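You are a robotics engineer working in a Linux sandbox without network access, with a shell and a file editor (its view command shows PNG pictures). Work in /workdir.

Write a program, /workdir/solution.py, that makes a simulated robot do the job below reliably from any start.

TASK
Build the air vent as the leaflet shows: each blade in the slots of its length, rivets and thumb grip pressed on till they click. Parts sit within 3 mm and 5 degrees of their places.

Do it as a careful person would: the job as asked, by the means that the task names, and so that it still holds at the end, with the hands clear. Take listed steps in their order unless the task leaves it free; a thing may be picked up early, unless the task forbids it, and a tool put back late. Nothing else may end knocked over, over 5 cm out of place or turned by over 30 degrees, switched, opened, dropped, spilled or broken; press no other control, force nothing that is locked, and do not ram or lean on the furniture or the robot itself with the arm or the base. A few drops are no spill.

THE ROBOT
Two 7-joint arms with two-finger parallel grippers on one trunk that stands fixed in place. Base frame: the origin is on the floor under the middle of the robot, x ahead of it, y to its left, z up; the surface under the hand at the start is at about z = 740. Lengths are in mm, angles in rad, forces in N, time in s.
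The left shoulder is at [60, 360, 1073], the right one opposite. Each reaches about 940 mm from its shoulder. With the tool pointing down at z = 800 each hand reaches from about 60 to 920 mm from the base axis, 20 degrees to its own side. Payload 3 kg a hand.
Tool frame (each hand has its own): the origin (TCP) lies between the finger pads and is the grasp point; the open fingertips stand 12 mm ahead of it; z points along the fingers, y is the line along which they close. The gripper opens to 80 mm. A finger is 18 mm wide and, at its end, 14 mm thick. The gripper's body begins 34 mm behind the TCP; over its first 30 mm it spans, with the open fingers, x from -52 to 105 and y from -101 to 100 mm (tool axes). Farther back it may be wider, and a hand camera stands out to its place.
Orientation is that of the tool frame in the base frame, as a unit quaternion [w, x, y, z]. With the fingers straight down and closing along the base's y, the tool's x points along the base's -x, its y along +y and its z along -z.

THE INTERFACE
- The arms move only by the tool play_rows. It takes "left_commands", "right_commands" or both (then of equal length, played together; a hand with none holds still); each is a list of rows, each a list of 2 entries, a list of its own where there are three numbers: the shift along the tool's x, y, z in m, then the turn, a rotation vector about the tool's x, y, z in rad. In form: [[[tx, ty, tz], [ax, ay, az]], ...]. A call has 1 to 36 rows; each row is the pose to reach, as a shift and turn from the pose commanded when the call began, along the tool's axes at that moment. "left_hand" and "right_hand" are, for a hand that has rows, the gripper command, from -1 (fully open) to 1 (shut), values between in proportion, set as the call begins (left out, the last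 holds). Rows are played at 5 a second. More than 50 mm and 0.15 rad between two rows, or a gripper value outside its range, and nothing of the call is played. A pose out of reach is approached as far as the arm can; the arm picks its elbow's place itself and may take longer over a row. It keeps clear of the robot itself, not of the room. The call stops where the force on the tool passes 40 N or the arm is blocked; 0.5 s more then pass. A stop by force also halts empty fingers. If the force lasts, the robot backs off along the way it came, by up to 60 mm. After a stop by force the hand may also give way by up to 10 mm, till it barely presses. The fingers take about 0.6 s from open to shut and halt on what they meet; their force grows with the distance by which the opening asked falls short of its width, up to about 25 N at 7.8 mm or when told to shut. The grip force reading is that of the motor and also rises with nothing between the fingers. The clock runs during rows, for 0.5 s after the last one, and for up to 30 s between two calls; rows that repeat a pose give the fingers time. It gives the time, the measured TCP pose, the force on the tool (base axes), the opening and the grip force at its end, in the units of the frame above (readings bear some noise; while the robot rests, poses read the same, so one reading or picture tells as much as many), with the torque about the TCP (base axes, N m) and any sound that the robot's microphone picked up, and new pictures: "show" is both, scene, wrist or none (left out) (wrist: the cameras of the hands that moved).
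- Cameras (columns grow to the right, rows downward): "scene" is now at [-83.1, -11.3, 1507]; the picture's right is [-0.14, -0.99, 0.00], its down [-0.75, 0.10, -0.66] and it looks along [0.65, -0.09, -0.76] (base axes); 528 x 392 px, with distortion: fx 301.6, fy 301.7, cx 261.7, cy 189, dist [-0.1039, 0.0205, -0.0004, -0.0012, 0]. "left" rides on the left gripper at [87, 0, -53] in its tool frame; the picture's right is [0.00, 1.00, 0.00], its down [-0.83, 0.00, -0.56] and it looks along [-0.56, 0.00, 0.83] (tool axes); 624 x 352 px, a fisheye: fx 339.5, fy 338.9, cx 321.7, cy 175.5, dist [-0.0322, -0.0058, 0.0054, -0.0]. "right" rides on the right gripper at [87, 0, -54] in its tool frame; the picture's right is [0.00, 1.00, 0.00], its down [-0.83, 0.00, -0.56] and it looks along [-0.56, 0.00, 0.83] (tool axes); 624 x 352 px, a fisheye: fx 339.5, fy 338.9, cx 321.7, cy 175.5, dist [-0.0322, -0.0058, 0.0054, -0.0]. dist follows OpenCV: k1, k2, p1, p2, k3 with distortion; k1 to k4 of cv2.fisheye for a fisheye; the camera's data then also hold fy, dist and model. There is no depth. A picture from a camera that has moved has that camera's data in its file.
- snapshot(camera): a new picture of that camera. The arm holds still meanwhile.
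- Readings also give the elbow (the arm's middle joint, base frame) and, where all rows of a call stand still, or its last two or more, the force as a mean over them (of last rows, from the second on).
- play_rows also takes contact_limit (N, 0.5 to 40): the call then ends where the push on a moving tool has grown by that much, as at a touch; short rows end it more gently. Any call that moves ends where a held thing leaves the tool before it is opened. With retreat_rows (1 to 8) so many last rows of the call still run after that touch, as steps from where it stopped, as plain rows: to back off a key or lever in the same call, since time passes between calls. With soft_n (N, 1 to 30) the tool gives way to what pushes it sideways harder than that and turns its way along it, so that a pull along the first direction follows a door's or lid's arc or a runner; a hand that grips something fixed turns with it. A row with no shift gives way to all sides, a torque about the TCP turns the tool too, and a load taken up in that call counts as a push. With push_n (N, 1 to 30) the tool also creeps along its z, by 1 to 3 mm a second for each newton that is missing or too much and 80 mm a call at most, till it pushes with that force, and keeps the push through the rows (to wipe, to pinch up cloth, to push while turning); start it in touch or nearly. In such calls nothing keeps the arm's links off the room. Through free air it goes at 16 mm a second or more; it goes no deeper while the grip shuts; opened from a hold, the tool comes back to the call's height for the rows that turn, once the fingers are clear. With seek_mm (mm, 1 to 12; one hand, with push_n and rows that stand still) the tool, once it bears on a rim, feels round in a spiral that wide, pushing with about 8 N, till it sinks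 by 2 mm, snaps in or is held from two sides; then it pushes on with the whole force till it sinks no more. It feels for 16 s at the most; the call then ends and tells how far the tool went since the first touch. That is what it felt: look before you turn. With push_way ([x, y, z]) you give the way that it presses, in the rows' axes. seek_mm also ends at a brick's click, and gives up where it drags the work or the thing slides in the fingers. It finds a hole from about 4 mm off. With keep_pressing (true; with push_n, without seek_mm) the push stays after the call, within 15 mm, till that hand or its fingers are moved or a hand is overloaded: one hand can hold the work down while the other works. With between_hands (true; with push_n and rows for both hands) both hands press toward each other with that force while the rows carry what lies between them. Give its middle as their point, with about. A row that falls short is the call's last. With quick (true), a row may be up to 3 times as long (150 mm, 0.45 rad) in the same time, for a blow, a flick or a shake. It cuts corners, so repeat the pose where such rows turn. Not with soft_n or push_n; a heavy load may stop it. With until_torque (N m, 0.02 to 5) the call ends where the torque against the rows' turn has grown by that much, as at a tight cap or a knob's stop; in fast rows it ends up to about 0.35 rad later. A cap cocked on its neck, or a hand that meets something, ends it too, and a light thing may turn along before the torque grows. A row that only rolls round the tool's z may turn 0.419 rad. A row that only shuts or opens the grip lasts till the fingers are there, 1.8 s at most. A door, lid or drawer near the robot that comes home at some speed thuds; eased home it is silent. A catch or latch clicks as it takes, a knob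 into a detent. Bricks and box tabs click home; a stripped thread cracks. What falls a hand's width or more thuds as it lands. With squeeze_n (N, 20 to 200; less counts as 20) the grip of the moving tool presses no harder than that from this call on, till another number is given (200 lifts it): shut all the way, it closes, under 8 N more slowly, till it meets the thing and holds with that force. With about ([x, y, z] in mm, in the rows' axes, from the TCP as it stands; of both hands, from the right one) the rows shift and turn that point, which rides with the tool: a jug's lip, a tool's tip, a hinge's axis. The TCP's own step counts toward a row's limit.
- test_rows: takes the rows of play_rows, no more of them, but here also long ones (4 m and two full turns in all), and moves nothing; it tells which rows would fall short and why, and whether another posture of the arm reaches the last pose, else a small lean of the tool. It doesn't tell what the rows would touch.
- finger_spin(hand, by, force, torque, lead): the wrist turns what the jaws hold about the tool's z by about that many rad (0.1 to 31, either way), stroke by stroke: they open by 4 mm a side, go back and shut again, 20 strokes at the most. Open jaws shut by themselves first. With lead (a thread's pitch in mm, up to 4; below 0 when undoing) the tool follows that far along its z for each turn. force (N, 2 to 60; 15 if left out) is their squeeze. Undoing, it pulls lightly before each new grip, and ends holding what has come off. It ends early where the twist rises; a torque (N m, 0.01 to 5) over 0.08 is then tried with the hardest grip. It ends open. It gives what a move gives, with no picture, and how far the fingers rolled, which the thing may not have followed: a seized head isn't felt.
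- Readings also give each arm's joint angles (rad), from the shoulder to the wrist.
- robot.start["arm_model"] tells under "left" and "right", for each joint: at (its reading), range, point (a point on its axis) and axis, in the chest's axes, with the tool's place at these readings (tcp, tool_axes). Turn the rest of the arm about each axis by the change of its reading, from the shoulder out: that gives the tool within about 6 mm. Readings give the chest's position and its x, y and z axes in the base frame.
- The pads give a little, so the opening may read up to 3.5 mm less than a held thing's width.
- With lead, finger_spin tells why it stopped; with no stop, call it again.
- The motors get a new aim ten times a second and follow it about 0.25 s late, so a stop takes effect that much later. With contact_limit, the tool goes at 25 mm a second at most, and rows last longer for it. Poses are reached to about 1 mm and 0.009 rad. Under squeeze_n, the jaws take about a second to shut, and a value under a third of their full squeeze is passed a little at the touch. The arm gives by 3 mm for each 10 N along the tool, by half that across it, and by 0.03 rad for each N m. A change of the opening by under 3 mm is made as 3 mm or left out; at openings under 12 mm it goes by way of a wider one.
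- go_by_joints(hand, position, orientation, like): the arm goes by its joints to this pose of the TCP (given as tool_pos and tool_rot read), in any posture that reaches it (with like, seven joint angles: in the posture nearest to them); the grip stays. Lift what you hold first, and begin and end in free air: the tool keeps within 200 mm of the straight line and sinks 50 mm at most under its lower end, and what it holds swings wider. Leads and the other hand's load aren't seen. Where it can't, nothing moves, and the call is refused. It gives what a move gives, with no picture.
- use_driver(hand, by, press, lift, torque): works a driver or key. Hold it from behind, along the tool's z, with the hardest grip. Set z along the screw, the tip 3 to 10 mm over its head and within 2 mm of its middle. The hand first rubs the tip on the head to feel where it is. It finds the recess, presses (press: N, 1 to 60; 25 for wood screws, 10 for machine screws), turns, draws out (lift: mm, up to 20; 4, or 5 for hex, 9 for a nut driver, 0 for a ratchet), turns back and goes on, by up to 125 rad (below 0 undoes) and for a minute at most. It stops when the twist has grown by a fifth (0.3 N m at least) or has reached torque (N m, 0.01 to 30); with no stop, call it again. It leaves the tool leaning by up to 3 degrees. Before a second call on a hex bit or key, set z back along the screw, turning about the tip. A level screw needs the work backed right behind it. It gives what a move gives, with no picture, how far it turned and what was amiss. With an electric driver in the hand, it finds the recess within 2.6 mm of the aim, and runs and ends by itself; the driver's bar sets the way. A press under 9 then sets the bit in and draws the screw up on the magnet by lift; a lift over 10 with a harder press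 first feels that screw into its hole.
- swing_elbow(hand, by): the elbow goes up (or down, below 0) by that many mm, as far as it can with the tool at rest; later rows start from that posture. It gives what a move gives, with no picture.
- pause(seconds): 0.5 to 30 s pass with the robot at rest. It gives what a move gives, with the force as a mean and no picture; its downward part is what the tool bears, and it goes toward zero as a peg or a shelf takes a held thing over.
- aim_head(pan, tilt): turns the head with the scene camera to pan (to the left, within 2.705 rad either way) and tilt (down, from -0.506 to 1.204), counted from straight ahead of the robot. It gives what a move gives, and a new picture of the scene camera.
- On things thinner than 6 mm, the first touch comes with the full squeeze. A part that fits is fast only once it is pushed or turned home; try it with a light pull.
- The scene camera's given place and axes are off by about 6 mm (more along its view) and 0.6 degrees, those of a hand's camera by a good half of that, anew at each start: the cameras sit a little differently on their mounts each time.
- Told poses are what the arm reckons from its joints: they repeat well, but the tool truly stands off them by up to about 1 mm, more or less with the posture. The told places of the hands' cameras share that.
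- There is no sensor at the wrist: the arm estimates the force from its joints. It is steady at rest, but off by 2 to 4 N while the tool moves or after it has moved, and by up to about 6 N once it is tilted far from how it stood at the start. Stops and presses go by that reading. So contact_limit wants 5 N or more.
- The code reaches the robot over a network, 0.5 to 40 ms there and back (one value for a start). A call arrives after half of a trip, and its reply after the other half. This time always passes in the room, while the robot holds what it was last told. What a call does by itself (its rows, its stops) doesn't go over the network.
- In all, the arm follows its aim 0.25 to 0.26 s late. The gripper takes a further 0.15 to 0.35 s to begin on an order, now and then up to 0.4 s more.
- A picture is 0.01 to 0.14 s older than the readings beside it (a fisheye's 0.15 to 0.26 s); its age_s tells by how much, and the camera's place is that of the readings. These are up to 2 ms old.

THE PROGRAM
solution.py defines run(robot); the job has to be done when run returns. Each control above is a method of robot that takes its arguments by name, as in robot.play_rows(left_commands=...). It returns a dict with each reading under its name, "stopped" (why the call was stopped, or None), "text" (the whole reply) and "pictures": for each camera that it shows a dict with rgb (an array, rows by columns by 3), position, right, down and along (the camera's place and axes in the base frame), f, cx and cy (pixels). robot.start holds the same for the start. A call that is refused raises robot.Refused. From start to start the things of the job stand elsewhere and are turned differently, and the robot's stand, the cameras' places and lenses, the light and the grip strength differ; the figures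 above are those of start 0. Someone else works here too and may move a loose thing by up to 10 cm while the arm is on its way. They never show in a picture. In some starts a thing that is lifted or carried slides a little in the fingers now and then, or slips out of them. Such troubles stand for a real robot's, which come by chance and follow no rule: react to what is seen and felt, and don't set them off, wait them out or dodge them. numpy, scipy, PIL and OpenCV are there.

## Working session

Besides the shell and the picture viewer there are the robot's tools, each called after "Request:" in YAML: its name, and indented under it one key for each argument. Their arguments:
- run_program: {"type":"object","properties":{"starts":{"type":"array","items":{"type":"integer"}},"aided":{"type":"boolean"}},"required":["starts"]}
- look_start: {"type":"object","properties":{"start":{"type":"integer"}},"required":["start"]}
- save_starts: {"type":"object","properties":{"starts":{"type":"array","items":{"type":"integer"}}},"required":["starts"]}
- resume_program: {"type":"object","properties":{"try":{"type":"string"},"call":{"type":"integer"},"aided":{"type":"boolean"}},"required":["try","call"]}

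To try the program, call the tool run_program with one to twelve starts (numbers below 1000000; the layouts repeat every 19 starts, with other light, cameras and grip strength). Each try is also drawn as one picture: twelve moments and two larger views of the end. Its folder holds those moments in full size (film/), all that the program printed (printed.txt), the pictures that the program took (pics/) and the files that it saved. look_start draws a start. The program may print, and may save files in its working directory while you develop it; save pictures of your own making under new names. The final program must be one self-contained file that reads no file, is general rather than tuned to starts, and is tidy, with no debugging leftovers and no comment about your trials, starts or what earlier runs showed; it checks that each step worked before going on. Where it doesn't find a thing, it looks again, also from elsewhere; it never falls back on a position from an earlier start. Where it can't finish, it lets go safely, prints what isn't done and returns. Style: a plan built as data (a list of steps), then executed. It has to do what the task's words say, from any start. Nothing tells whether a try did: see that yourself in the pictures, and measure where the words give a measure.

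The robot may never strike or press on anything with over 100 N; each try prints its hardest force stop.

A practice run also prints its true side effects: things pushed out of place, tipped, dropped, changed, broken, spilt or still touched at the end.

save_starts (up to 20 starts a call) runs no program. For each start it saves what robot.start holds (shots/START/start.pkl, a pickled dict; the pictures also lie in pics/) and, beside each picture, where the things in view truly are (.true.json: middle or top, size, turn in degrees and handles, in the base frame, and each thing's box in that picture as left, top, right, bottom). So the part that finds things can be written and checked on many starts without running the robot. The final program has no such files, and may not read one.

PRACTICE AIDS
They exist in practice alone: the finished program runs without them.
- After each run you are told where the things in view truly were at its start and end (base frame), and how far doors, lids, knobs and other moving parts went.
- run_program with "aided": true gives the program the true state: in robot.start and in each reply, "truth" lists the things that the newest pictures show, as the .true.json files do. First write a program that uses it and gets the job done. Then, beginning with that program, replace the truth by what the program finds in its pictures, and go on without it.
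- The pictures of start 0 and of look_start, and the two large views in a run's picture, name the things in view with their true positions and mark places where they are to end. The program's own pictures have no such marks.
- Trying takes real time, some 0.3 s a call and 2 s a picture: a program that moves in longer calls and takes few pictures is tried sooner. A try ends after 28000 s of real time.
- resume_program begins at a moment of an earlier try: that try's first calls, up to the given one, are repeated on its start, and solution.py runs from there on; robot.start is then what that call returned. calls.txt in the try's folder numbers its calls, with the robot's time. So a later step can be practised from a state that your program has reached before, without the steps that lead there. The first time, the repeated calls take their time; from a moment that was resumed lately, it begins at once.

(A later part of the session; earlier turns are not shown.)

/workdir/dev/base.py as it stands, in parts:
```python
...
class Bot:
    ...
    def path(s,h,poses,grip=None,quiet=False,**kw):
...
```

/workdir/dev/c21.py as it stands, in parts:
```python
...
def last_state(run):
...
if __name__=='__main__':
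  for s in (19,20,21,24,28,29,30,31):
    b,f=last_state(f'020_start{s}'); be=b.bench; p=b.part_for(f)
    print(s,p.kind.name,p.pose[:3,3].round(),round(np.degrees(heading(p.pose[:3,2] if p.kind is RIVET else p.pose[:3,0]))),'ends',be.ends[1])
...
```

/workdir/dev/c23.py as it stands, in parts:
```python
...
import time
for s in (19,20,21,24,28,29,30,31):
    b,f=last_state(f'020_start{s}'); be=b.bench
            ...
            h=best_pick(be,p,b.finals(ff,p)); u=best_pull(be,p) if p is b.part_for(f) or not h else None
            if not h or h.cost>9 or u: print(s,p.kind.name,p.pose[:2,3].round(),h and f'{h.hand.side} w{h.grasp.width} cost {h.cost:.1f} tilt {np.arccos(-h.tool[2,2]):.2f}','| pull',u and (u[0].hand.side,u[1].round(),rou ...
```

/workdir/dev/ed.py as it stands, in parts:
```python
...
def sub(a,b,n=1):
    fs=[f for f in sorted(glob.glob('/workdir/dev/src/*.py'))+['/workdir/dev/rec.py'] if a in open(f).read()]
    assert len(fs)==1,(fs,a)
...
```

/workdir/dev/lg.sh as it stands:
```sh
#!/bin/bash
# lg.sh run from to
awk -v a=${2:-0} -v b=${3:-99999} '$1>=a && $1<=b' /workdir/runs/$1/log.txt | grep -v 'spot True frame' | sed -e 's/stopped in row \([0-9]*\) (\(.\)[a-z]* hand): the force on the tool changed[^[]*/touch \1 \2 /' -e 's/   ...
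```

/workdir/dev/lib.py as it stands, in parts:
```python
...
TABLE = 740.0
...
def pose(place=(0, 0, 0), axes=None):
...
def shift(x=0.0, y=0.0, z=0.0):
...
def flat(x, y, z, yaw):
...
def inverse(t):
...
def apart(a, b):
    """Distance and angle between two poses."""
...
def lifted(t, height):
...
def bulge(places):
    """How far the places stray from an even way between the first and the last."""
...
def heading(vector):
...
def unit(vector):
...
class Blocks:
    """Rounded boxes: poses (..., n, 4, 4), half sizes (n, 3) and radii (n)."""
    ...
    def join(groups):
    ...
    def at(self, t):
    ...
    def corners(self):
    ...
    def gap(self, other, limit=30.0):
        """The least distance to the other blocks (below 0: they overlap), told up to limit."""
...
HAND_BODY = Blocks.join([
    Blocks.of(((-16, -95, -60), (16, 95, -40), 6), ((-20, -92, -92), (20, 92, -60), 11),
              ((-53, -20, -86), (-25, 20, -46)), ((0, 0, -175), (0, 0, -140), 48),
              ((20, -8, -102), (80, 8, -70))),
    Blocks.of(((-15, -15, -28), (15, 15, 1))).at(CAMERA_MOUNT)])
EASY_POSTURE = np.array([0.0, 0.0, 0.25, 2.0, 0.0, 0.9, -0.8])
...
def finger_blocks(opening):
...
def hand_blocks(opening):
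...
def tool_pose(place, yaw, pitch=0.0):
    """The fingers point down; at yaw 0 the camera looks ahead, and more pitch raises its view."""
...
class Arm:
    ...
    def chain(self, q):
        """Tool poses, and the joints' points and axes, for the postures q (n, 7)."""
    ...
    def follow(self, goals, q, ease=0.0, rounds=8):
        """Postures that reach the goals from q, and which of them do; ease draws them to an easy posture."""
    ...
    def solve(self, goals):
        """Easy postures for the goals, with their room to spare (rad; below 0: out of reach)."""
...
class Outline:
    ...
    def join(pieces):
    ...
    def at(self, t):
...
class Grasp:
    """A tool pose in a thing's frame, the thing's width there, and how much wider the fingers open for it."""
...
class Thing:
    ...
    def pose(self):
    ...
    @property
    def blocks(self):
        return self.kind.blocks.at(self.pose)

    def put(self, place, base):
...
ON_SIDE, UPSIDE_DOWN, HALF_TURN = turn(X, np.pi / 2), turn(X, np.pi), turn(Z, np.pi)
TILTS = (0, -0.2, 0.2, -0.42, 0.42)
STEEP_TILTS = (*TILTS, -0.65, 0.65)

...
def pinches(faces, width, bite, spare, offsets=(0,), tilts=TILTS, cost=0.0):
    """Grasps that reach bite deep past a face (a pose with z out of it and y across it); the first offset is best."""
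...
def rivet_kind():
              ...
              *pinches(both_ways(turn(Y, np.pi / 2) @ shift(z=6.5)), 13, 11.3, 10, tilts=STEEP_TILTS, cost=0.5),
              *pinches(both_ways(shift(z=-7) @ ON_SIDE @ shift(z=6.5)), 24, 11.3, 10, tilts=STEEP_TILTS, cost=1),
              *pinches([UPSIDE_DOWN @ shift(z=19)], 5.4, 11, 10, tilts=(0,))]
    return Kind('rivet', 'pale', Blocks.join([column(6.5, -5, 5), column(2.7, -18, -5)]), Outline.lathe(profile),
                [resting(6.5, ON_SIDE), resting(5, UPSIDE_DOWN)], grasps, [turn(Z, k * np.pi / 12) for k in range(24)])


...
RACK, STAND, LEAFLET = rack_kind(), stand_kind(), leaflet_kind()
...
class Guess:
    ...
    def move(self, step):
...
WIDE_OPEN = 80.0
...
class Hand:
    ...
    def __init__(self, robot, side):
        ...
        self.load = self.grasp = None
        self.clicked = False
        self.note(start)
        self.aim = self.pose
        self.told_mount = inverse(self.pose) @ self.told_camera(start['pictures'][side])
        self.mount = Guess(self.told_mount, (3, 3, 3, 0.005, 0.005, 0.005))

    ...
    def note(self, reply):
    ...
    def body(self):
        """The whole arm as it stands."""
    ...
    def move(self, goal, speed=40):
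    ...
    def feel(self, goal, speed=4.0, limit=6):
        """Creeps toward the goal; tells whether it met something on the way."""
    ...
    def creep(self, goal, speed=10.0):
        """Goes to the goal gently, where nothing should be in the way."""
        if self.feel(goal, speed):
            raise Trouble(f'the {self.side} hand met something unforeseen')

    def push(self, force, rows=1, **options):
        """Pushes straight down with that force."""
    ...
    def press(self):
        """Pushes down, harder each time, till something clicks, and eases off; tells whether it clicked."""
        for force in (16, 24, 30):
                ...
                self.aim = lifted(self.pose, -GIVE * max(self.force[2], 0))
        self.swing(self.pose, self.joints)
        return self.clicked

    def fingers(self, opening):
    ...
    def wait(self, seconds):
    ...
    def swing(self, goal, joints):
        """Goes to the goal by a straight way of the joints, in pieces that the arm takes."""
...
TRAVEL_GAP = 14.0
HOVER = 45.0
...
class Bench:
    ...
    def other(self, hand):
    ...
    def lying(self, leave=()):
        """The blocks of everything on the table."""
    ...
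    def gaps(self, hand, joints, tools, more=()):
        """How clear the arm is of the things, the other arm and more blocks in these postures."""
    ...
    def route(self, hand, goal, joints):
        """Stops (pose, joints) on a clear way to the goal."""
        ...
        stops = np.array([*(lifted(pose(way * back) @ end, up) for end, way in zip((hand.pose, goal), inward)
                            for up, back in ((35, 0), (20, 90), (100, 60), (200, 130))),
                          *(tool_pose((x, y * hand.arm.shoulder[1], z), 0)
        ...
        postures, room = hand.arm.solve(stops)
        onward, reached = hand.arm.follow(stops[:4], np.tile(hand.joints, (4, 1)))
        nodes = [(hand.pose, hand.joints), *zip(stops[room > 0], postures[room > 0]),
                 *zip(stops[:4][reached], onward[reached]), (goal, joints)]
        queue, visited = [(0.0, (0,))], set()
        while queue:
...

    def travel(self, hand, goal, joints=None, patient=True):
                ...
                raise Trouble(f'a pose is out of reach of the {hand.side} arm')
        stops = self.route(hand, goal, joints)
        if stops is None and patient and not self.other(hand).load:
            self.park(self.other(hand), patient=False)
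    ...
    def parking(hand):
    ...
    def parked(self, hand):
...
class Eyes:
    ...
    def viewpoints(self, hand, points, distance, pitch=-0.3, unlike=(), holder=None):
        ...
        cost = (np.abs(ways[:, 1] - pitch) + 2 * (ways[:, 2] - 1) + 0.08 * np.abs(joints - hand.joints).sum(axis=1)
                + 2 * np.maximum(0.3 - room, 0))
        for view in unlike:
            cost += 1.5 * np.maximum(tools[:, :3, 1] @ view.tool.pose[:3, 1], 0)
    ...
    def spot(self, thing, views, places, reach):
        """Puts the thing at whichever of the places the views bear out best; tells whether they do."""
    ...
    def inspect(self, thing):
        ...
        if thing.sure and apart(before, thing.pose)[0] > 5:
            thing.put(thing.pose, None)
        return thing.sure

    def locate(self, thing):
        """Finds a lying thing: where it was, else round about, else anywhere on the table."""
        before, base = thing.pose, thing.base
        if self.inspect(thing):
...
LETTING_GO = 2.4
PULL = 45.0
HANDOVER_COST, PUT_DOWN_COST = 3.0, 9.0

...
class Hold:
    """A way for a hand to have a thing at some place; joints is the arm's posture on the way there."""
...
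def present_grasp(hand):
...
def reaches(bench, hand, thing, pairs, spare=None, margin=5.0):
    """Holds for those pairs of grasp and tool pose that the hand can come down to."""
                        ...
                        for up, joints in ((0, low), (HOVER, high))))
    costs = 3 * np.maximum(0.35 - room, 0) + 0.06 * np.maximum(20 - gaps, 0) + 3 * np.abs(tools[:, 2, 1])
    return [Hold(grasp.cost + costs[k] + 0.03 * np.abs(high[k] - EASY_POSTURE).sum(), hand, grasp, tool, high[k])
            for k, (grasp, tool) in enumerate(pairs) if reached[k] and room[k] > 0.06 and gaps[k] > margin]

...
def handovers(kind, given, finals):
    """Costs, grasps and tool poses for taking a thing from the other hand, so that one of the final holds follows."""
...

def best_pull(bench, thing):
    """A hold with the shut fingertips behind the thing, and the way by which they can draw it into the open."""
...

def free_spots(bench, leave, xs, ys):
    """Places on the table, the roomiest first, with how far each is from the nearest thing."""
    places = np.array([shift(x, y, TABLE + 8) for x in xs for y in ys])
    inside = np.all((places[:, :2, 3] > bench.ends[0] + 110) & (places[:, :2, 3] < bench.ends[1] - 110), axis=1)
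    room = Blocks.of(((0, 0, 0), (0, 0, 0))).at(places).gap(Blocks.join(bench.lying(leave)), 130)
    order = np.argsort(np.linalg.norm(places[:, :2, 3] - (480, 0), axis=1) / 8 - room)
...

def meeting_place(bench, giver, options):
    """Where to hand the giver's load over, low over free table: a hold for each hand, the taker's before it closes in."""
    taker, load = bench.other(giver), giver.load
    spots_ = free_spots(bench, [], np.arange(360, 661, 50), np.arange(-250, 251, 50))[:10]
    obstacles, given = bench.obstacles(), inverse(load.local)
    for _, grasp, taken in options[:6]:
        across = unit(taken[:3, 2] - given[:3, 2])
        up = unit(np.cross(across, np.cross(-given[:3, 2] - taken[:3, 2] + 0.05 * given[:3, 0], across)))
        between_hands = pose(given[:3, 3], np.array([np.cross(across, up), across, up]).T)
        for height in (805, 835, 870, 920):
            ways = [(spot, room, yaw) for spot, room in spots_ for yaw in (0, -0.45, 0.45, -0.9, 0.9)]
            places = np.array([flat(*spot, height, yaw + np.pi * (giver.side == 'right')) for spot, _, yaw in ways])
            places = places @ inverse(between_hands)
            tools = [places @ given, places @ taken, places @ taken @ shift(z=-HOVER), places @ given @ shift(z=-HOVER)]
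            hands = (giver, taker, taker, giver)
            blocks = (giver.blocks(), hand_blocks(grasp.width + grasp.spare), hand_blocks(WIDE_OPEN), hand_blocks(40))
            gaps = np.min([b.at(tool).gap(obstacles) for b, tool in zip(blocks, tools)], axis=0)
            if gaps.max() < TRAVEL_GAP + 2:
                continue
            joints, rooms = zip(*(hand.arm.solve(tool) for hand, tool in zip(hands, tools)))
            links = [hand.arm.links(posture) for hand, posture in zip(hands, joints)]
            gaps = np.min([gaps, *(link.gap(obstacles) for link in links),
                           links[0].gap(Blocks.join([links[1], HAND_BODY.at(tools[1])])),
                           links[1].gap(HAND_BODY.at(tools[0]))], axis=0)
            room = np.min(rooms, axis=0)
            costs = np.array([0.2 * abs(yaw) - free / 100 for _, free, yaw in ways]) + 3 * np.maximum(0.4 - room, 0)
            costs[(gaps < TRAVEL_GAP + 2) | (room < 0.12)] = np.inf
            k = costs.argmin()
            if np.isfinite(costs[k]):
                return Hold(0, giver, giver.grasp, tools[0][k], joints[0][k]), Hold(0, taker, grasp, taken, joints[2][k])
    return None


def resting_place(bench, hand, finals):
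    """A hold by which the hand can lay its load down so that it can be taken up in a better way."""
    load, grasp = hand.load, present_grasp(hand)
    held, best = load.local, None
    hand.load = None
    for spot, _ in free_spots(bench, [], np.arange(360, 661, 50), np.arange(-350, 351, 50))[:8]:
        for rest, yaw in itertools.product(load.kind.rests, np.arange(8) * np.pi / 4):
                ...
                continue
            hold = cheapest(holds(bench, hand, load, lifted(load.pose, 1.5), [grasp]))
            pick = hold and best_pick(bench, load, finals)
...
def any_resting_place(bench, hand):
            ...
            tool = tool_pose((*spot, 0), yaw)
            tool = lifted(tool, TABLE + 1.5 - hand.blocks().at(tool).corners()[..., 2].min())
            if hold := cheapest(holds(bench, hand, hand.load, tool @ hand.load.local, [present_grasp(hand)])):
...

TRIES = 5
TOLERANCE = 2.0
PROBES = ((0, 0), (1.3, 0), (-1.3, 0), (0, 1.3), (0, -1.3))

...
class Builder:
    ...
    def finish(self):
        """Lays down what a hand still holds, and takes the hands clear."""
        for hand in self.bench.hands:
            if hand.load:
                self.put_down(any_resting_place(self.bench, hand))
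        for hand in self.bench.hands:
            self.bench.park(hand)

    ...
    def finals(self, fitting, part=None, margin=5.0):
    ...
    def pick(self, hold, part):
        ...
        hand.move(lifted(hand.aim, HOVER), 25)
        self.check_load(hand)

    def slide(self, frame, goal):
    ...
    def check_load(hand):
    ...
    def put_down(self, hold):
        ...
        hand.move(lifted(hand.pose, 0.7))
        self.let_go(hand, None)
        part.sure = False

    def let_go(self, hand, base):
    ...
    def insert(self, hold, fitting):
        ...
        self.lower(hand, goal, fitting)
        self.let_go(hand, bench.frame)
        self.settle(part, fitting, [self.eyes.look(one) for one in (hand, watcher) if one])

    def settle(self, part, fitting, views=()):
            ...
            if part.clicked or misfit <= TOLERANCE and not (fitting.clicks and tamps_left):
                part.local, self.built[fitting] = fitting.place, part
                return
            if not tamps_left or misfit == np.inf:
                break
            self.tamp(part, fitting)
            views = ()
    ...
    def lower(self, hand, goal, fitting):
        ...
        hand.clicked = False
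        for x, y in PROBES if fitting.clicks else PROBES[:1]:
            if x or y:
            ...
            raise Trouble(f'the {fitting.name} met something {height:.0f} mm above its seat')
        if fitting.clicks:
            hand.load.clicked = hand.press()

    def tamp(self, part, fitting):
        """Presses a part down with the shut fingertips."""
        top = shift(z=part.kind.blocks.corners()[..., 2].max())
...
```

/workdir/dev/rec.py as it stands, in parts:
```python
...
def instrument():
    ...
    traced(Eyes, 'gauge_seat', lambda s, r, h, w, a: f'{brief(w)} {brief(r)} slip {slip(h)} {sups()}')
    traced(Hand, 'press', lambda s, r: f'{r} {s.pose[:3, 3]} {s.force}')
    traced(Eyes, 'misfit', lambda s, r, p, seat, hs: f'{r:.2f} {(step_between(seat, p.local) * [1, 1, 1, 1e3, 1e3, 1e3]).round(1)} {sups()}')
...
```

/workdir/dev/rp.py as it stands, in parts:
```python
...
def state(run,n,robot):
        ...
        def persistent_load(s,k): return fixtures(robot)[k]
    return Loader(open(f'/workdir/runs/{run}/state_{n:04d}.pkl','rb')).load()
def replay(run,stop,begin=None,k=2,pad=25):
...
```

```bash
cd /workdir && grep -h ' pick ' runs/021_*/log.txt | grep -v 'TROUBLE\|PRINT' | grep -E 'rivet|grip' | awk '{print $6, ($13=="" ? $12 : $12) , $11}' | sed 's/@.*//' | sort | uniq -c | sort -k2,2 -k4,4 | awk '{printf "%s ", $0; if (NR%4==0) print ""}'; echo; dev/lg.sh 021_start37 396 420 150| grep -v 'PRINT\|recover'; dev/lg.sh 021_start34 590 625 150| grep -v 'PRINT\|recover';  dev/lg.sh 021_start38 640 676 150| grep -v 'PRINT\|recover'; sed -i 's/(19,20,21,24,28,29,30,31)/(35,47,49)/; s/020_start/021_start/' dev/c21.py; python3 dev/c21.py
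```

```text
      1 w13 -5.3) rivet       1 w13 -71.5) rivet       1 w24 -14.3) rivet       1 w24 -159.6) rivet 
      1 w24 -38.0) rivet       1 w24 -40.3) rivet       1 w24 12.9) rivet       1 w24 147.8) rivet 
      1 w24 165.0) rivet       1 w24 175.9) rivet       1 w24 22.3) rivet       1 w24 9.4) rivet 
     14 w26 grip       1 w5.4 -10.8) rivet       1 w5.4 -111.7) rivet       1 w5.4 -134.3) rivet 
      1 w5.4 -137.0) rivet       1 w5.4 -164.1) rivet       1 w5.4 -166.3) rivet       1 w5.4 -176.3) rivet 
      1 w5.4 -2.0) rivet       1 w5.4 -20.1) rivet       1 w5.4 -23.5) rivet       1 w5.4 -43.3) rivet 
      1 w5.4 -43.9) rivet       1 w5.4 -51.1) rivet       1 w5.4 -57.7) rivet       1 w5.4 -58.5) rivet 
      1 w5.4 -7.0) rivet       1 w5.4 -70.7) rivet       1 w5.4 -90.5) rivet       1 w5.4 0.0) rivet 
      1 w5.4 0.1) rivet       1 w5.4 0.3) rivet       1 w5.4 0.5) rivet       1 w5.4 110.5) rivet 
      1 w5.4 127.2) rivet       1 w5.4 13.8) rivet       1 w5.4 131.0) rivet       1 w5.4 148.1) rivet 
      1 w5.4 148.5) rivet       1 w5.4 149.8) rivet       1 w5.4 153.3) rivet       1 w5.4 153.9) rivet 
      1 w5.4 162.0) rivet       1 w5.4 179.5) rivet       1 w5.4 179.8) rivet       1 w5.4 180.0) rivet 
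      1 w5.4 23.1) rivet       1 w5.4 3.7) rivet       1 w5.4 32.0) rivet       1 w5.4 32.5) rivet 
      1 w5.4 34.1) rivet       1 w5.4 41.0) rivet       1 w5.4 42.3) rivet       1 w5.4 43.9) rivet 
      1 w5.4 54.9) rivet       1 w5.4 64.2) rivet       1 w5.4 75.0) rivet       1 w5.4 8.7) rivet 
      1 w5.4 88.5) rivet       1 w5.4 89.3) rivet       1 w5.4 89.5) rivet       1 w5.4 96.7) rivet 
      2 w5.4 -44.5) rivet 
396 spot False rivet@(699.6,33.3,746.5 -40.0) 0.05/187
409 spot True rivet@(737.2,-55.3,746.5 22.3) 0.39/185 0.89/174 0.42/184
409 pick right cost 10.4 w24 (732.7,-49.6,753.8 -157.7) tilt 0.26 rivet@(737.2,-55.3,746.5 22.3)
413 spot True rivet@(738.0,-55.0,746.5 22.0) 0.84/89
418 put_down right cost 4.2 w24 (362.0,193.0,755.3 -0.0) tilt 0.26
592 put_down right cost 5.4 w26 (410.0,-150.0,756.9 -135.0) tilt 0.00
595 >> play_rows touch 19 r [[3.6, 0.9, -1.1], [1.2, -1.4, 5.0]]
600 locate thumb grip@(410.4,-150.3,747.6 134.9)
609 spot True thumb grip@(410.8,-150.5,747.6 136.3) 0.77/386 0.57/407 0.65/291 0.34/575 0.76/386 0.64/291 0.34/575
609 pick left cost 5.3 w26 (410.8,-150.5,758.0 46.3) tilt 0.42 thumb grip@(410.8,-150.5,747.6 136.3)
613 spot True thumb grip@(410.5,-148.7,747.6 136.0) 0.93/186
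618 hand_over left cost 0.0 w26 (410.0,-100.0,835.0 141.6) tilt 1.00 right cost 0.0 w13 (0.0,0.0,13.1 180.0) tilt 0.00
618 TROUBLE in hand_over the left arm has no clear way
620 hand_over left cost 0.0 w26 (410.0,-100.0,835.0 141.6) tilt 1.00 right cost 0.0 w13 (0.0,0.0,13.1 180.0) tilt 0.00
620 TROUBLE in hand_over the left arm has no clear way
622 hand_over left cost 0.0 w26 (410.0,-100.0,835.0 141.6) tilt 1.00 right cost 0.0 w13 (0.0,0.0,13.1 180.0) tilt 0.00
622 TROUBLE in hand_over the left arm has no clear way
624 hand_over left cost 0.0 w26 (410.0,-100.0,835.0 141.6) tilt 1.00 right cost 0.0 w13 (0.0,0.0,13.1 180.0) tilt 0.00
624 TROUBLE in hand_over the left arm has no clear way
641 >> play_rows heard: snap [[-8.5, 9.3, 23.7], [-2.8, 1.2, -2.4]]
642 press True [ 543.5 -135.2 778.2] [-0.8 0.9 1.1]
642 lower [-0.2 0.5 -0. 2.1 -0. -1.6] force [-0.8 0.9 1.1] width 11.6
650 settle rivet@(543.2,-136.1,768.0 -106.8) rivet at the narrow end of the second keeper rail 
650 misfit 0.83 [-0.1 -0.1 0.8 -0.6 -0.3 0. ] 0.82/87
650 locate thumb grip@(408.5,-89.0,746.5 90.0)
660 spot True thumb grip@(407.5,-89.9,746.5 100.1) 0.78/414 0.79/414 0.74/291 0.33/613 0.73/395 0.75/291 0.33/613
660 pick left cost 5.4 w26 (407.5,-89.9,756.9 -169.9) tilt 0.42 thumb grip@(407.5,-89.9,746.5 100.1)
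664 spot True thumb grip@(406.9,-90.4,746.5 100.9) 0.81/210
669 hand_over left cost 0.0 w26 (360.0,-100.0,835.0 141.6) tilt 1.00 right cost 0.0 w13 (0.0,0.0,13.1 180.0) tilt 0.00
669 TROUBLE in hand_over the left arm has no clear way
671 hand_over left cost 0.0 w26 (360.0,-100.0,835.0 141.6) tilt 1.00 right cost 0.0 w13 (0.0,0.0,13.1 180.0) tilt 0.00
671 TROUBLE in hand_over the left arm has no clear way
673 hand_over left cost 0.0 w26 (360.0,-100.0,835.0 141.6) tilt 1.00 right cost 0.0 w13 (0.0,0.0,13.1 180.0) tilt 0.00
673 TROUBLE in hand_over the left arm has no clear way
675 hand_over left cost 0.0 w26 (360.0,-100.0,835.0 141.6) tilt 1.00 right cost 0.0 w13 (0.0,0.0,13.1 180.0) tilt 0.00
675 TROUBLE in hand_over the left arm has no clear way
35 rivet [ 864. -190.  746.] 89 ends [965. 570.]
     leaflet [733.  71. 747.] -1 gap 41.0 [ 137. -258.   -1.]
47 thumb grip [ 918. -229.  746.] -134 ends [1065.  570.]
     leaflet [818.  80. 746.] -5 gap 72.0 [ 126. -299.    1.]
49 rivet [ 474. -389.  746.] -173 ends [970. 570.]
     rivet stand [ 548. -364.  740.] 0 gap -2.0 
```

```bash
cd /workdir && cat > dev/c24.py <<'E'
from c21 import *
for s in (34,38):
    b,f=last_state(f'021_start{s}'); be=b.bench; hand=[h for h in be.hands if h.load][0]; part=hand.load
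    g,t=meeting_place(be,hand,handovers(part.kind,present_grasp(hand),b.finals(f,part)[be.other(hand)]))
    print(hand.joints.round(2),g.joints.round(2),be.gaps(hand,g.joints[None],g.tool[None]),be.gaps(hand,hand.joints[None],hand.pose[None]),be.parked(be.other(hand)))
    print('chain',apart(hand.arm.chain(g.joints[None])[0][0],g.tool), hand.arm.low.round(2),hand.arm.high.round(2))
    for a in (hand.joints, hand.arm.solve([be.parking(hand)])[0][0]):
        J=np.linspace(a,g.joints,12); T=hand.arm.chain(J)[0]; print(be.gaps(hand,J,T).round(),bulge(T[:,:3,3]).round(),T[:,2,3].round())
E
python3 dev/c24.py
```

```text
[ 0.45  0.68  0.47  1.97  0.26  0.53 -1.74] [-0.4   1.2   1.2   2.38 -2.73  1.04  1.88] [30.] [30.] True
chain (np.float64(8.592574237031257e-13), np.float64(3.2257834464448717e-16)) [-2.86 -1.73 -2.86  0.1  -2.86 -0.58 -3.65] [2.86 1.73 2.86 3.04 2.86 3.12 2.08]
[ 30.  15.  -9. -27. -38. -38. -38. -37. -30.  -8.  13.  30.] 152.0 [803. 774. 752. 734. 722. 715. 713. 718. 731. 753. 788. 835.]
[ 30.  30.  30.  30.  30.  30.  30.  25. -10.  -5.   7.  30.] 266.0 [1220. 1159. 1106. 1054. 1000.  943.  887.  836.  800.  786.  797.  835.]
[ 1.47  0.57 -0.51  2.22 -0.45  0.3   1.66] [-0.37  1.21  1.22  2.48 -2.72  1.17  1.92] [30.] [30.] True
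chain (np.float64(2.2914314707516465e-13), np.float64(8.322790617213516e-16)) [-2.86 -1.73 -2.86  0.1  -2.86 -0.58 -3.65] [2.86 1.73 2.86 3.04 2.86 3.12 2.08]
[ 30. -20. -59. -89. -89. -74. -68. -72. -77. -46. -23.  30.] 298.0 [802. 739. 691. 655. 631. 618. 614. 622. 645. 686. 749. 835.]
[30. 30. 30. 30. 30. 30. 30.  8. -3. -2.  8. 30.] 275.0 [1220. 1154. 1097. 1043.  989.  932.  876.  826.  790.  776.  791.  835.]
```

```bash
cd /workdir && cat > /tmp/e.py <<'E'
import sys; sys.path.insert(0,'/workdir/dev'); from ed import *
sub("STEEP_TILTS = (*TILTS, -0.65, 0.65)","STEEP_TILTS = (*TILTS, -0.62, 0.62, -0.8, 0.8)")
sub('''24, 11.3, 10, tilts=STEEP_TILTS, cost=1),
''','''24, 11.3, 10, tilts=STEEP_TILTS, cost=1),
              *pinches([shift(z=-7) @ ON_SIDE @ shift(z=6.5)], 24, 11.3, 10, (-5, 5), (0,), cost=1.5),
''')
# setbacks
sub('''        self.clicked = False
        self.note(start)
''','''        self.clicked = False
        self.bound_for, self.setbacks = None, []
        self.note(start)
''')
sub('''    def blocks(self):
        """The hand with what''','''    def strain(self, joints):
        """A cost for postures that are far from the easy one, or like those in which something went wrong."""
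        return (0.03 * np.abs(joints - EASY_POSTURE).sum(axis=1) + np.maximum(np.abs(joints[:, 4]) - 1.5, 0)
                + sum(1.5 * (np.abs(joints - setback).max(axis=1) < 0.3) for setback in self.setbacks))

    def blocks(self):
        """The hand with what''')
sub('''3 * np.abs(tools[:, 2, 1])
    return [Hold(grasp.cost + costs[k] + 0.03 * np.abs(high[k] - EASY_POSTURE).sum(), hand,''','''3 * np.abs(tools[:, 2, 1])
    costs += hand.strain(high)
    return [Hold(grasp.cost + costs[k], hand,''')
sub('''                + 2 * np.maximum(0.3 - room, 0))
''','''                + 2 * np.maximum(0.3 - room, 0) + hand.strain(joints) / 2)
''')
sub('''        stops = self.route(hand, goal, joints)
        if stops is None and patient''','''        hand.bound_for = joints
        stops = self.route(hand, goal, joints)
        if stops is None and patient''')
sub('''        for hand in self.bench.hands:
            hand.wait(0.5)
''','''        for hand in self.bench.hands:
            if hand.bound_for is not None:
                hand.setbacks.append(hand.bound_for)
            hand.wait(0.5)
''')
sub('''                part.local, self.built[fitting] = fitting.place, part
                return
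''','''                part.local, self.built[fitting] = fitting.place, part
                for hand in self.bench.hands:
                    hand.setbacks.clear()
                return
''')
sub("TRIES = 5","TRIES = 8")
cut('''        onward, reached = hand.arm.follow(stops[:4]''','''        queue, visited''','''        nearby, reached = hand.arm.follow(stops[:10], np.repeat([hand.joints, joints], 5, axis=0), rounds=12)
        nodes = [(hand.pose, hand.joints), *zip(stops[room > 0], postures[room > 0]),
                 *zip(stops[:10][reached], nearby[reached]), (goal, joints)]
''')
sub("for up, back in ((35, 0), (20, 90), (100, 60), (200, 130))),","for up, back in ((35, 0), (20, 90), (100, 60), (200, 130), (300, 0))),")
cut('''def meeting_place(''','''def resting_place(''','''def meeting_place(bench, giver, options):
    """Where to hand the giver's load over, low over free table: the giver's hold, and the taker's on the load."""
    taker, given, obstacles = bench.other(giver), inverse(giver.load.local), bench.obstacles()
    hands = (giver, taker, taker, giver)
    ways = list(itertools.product(free_spots(bench, 250)[:10], (0, -0.45, 0.45, -0.9, 0.9)))
    best = (np.inf, None)
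    for rank, ((_, grasp, taken), height) in enumerate(itertools.product(options[:6], (805, 835, 870, 920))):
        if best[0] < 1 + 0.3 * rank:
            break
        across = unit(taken[:3, 2] - given[:3, 2])
        up = unit(np.cross(across, np.cross(-given[:3, 2] - taken[:3, 2] + 0.05 * given[:3, 0], across)))
        between_hands = pose(given[:3, 3], np.array([np.cross(across, up), across, up]).T)
        places = np.array([flat(*spot, height, yaw + np.pi * (giver.side == 'right')) for (spot, _), yaw in ways])
        places = places @ inverse(between_hands)
        tools = [places @ given, places @ taken, places @ taken @ shift(z=-HOVER), places @ given @ shift(z=-HOVER)]
        blocks = (giver.blocks(), hand_blocks(grasp.width + grasp.spare), hand_blocks(WIDE_OPEN), hand_blocks(40))
        gaps = np.min([body.at(tool).gap(obstacles) for body, tool in zip(blocks, tools)], axis=0)
        if gaps.max() < TRAVEL_GAP + 2:
            continue
        (giving, _), (taking, _) = solved = giver.arm.solve(tools[0]), taker.arm.solve(tools[1])
        backed = taker.arm.follow(tools[2], taking), giver.arm.follow(tools[3], giving)
        room = np.min([*(room for _, room in solved),
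                       *(hand.arm.room(joints) * reached for hand, (joints, reached) in zip(hands[2:], backed))], axis=0)
        links = [hand.arm.links(joints) for hand, (joints, _) in zip(hands, (*solved, *backed))]
        gaps = np.min([gaps, *(link.gap(obstacles) for link in links), links[1].gap(HAND_BODY.at(tools[0])),
                       links[0].gap(Blocks.join([links[1], HAND_BODY.at(tools[1])]))], axis=0)
        costs = np.array([0.2 * abs(yaw) + 1 - free / 130 for (_, free), yaw in ways]) + 0.1 * rank
        costs += 3 * np.maximum(0.4 - room, 0) + giver.strain(giving) + taker.strain(taking)
        costs[(gaps < TRAVEL_GAP + 2) | (room < 0.12)] = np.inf
        k = costs.argmin()
        if costs[k] < best[0]:
            best = costs[k], (Hold(0, giver, giver.grasp, tools[0][k], giving[k]),
                              Hold(0, taker, grasp, taken, backed[0][0][k]))
    return best[1]


''')
cut('''def free_spots(''','''    inside = np.all''','''def free_spots(bench, span):
    """Places before the robot, up to span to either side, the roomiest first; each with its gap to the nearest thing."""
    places = np.array([shift(x, y, TABLE + 8) for x in range(360, 661, 50) for y in range(-span, span + 1, 50)])
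''')
sub("gap(Blocks.join(bench.lying(leave)), 130)","gap(Blocks.join(bench.lying()), 130)")
sub("free_spots(bench, [], np.arange(360, 661, 50), np.arange(-350, 351, 50))","free_spots(bench, 350)",2)
# false touches
sub('''        if self.feel(goal, speed):
            raise''','''        if self.feel(goal, speed) and self.feel(goal, min(speed, 5), 8):
            raise''')
sub('''"""Goes to the goal gently, where nothing should be in the way."""''','''"""Goes to the goal gently, where nothing should be in the way; a touch counts once it is felt twice."""''')
cut('''        for x, y in PROBES if''','''        self.check_load(hand)
        height''','''        for x, y in PROBES if fitting.clicks else PROBES[:2]:
            if x or y:
                hand.move(lifted(hand.aim, goal[2, 3] + fitting.lead + 2 - hand.aim[2, 3]), 15)
                hand.move(shift(x, y, fitting.lead + 2) @ goal)
            hand.feel(shift(x, y, lowest - 2.5) @ goal, 3)
            if hand.pose[2, 3] - goal[2, 3] <= highest:
                break
        if hand.pose[2, 3] - goal[2, 3] > highest and not fitting.clicks:
            hand.push(8, seek_mm=2.5)
''')
sub("PROBES = ((0, 0), (1.3, 0)","PROBES = ((0, 0), (0, 0), (1.3, 0)")
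sub("            hand.load.clicked = hand.press()","            hand.press()")
sub('''        self.let_go(hand, bench.frame)
''','''        self.let_go(hand, bench.frame)
        part.clicked = fitting.clicks and hand.clicked
''')
sub('''        if fitting.clicks:
            part.clicked = hand.press()
        hand.move(lifted(hold.tool, HOVER), 25)
''','''        if fitting.clicks:
            hand.press()
        hand.move(lifted(hold.tool, HOVER), 25)
        part.clicked = fitting.clicks and hand.clicked
''')
sub('''and eases off; tells whether it clicked."""''','''and eases off."""''')
sub('''        self.swing(self.pose, self.joints)
        return self.clicked
''','''        self.swing(self.pose, self.joints)
''')
sub("f'{r} {s.pose[:3, 3]} {s.force}'","f'{s.clicked} {s.pose[:3, 3]} {s.force}'")
sub('''        self.let_go(hand, None)
        part.sure = False
''','''        rest = lifted(hold.tool, -CLEARANCE) @ part.local
        self.let_go(hand, None)
        part.local, part.sure = rest, False
''')
sub("lifted(load.pose, 1.5), [grasp]","lifted(load.pose, CLEARANCE), [grasp]")
sub("TABLE + 1.5 - hand.blocks()","TABLE + CLEARANCE - hand.blocks()")
sub("PULL = 45.0\n","CLEARANCE = 1.5\nPULL = 45.0\n")
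# neighbours
sub('''            thing.put(thing.pose, None)
        return thing.sure
''','''            thing.put(thing.pose, None)
        for other in self.bench.things:
            if other is not thing and other.base is None and other.kind is not LEAFLET and other.blocks.gap(thing.blocks) < 30:
                self.spot(other, views, [other.pose], 6)
        return thing.sure
''')
# hooks
cut('''def best_pull(''','''def free_spots(''','''def hooks(thing, side):
    """Grasps and tool poses that set the shut fingertips on the table just beyond the thing, along the x of side."""
    pairs = []
    for yaw, tilt, offset in itertools.product(np.arange(4) * np.pi / 2, STEEP_TILTS, (0, -6, 6)):
        tool = tool_pose((0, offset, 0), yaw, tilt)
        tool = lifted(tool, 2 - finger_blocks(0).at(tool).corners()[..., 2].min())
        tools = side @ np.array([shift(x) for x in np.arange(0, thing.kind.size + 40, 1.5)]) @ tool
        touching = np.nonzero(finger_blocks(0).at(tools).gap(thing.blocks, 4) < 3.5)[0]
        if len(touching) and touching[-1] + 1 < len(tools):
            cost = abs(tilt) + abs(np.sin(yaw)) / 2 + abs(offset) / 10
            pairs.append((Grasp(np.eye(4), 0, 0, cost), tools[touching[-1] + 1]))
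    return pairs


def best_pull(bench, thing):
    """A hold with the shut fingertips behind the thing, and the way by which they can draw it into the open."""
    place, others = thing.pose, Blocks.join(bench.lying([thing]))
    level = heading(min(place[:3, :3].T, key=lambda axis: abs(axis[2])))
    sides = []
    for yaw in np.linspace(0, 2 * np.pi, 16 if thing.kind.size < 30 else 4, endpoint=False):
        side = flat(*place[:2, 3], TABLE, level + yaw)
        stages = np.array([pose(-share * PULL * side[:3, 0]) for share in (0.1, 0.4, 0.7, 1)])
        gaps = thing.blocks.at(stages).gap(others, 100)
        if gaps.min() > min(3, thing.blocks.gap(others) - 1):
            sides.append((np.linalg.norm((stages[-1] @ place)[:2, 3] - (480, 0)) - gaps[-1], side, stages))
    for _, side, stages in sorted(sides, key=lambda option: option[0]):
        pairs = [(grasp, tool) for grasp, tool in hooks(thing, side)
                 if finger_blocks(0).at(stages @ tool).gap(others, 2).min() > 1]
        options = [hold for hand in bench.free_hands for hold in reaches(bench, hand, thing, pairs)]
        for hold in sorted(options, key=lambda option: option.cost)[:8]:
            if reaches(bench, hold.hand, thing, [(hold.grasp, stages[-1] @ hold.tool)]):
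                return hold, stages[-1][:3, 3]
    return None


''')
E
python3 /tmp/e.py && dev/build.sh dev/e0.py && python3 - <<'E'
import re
s=open('/workdir/dev/rp.py').read()
s=s.replace("    return Loader(open(f'/workdir/runs/{run}/state_{n:04d}.pkl','rb')).load()","    b,i=Loader(open(f'/workdir/runs/{run}/state_{n:04d}.pkl','rb')).load()\n    for h in b.bench.hands: h.__dict__.setdefault('setbacks',[]); h.__dict__.setdefault('bound_for',None)\n    return b,i")
open('/workdir/dev/rp.py','w').write(s)
E
sed -i 's/for s in (19,20,21,24,28,29,30,31):/for s in (35,47,49):/; s/020_start/021_start/; s/np.arccos(-u\[0\].tool\[2,2\])/np.arccos(-u[0].tool[2,2]*.9999)/' dev/c23.py; python3 dev/c23.py; time python3 dev/c24.py
```

```text
2229 solution.py
35 rivet [ 864. -190.] None | pull None 4.9
47 thumb grip [ 918. -229.] None | pull None 5.1
49 thumb grip [698. -26.] right w16 cost 9.6 tilt 0.00 | pull None 0.1
49 rivet [ 474. -389.] None | pull None 1.9
[ 0.45  0.68  0.47  1.97  0.26  0.53 -1.74] [ 0.24  0.94  0.51  1.47  1.05  0.53 -1.98] [30.] [30.] True
chain (np.float64(5.209785393794664e-13), np.float64(1.9808928458598367e-15)) [-2.86 -1.73 -2.86  0.1  -2.86 -0.58 -3.65] [2.86 1.73 2.86 3.04 2.86 3.12 2.08]
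[30. 30. 30. 30. 30. 30. 30. 30. 30. 30. 30. 30.] 22.0 [803. 808. 813. 819. 825. 831. 837. 843. 850. 856. 863. 870.]
[30. 30. 30. 30. 30. 30. 30. 30. 30. 30. 30. 30.] 112.0 [1220. 1208. 1192. 1173. 1150. 1123. 1093. 1058. 1019.  975.  925.  870.]
[ 1.47  0.57 -0.51  2.22 -0.45  0.3   1.66] [ 0.72  0.72  0.34  1.79  2.02  0.38 -2.59] [30.] [30.] True
chain (np.float64(7.630633531959022e-12), np.float64(2.7529103735824364e-14)) [-2.86 -1.73 -2.86  0.1  -2.86 -0.58 -3.65] [2.86 1.73 2.86 3.04 2.86 3.12 2.08]
[30. 30. 30. 30. 26. 24. 24. 27. 30. 30. 29. 30.] 36.0 [802. 797. 792. 788. 786. 784. 785. 789. 795. 804. 818. 835.]
[30. 30. 30. 30. 30. 30. 30. 30. 30. 30. 30. 30.] 188.0 [1220. 1206. 1193. 1179. 1163. 1141. 1111. 1073. 1026.  969.  904.  835.]
real	0m1.244s
user	0m1.335s
sys	0m0.060s
```

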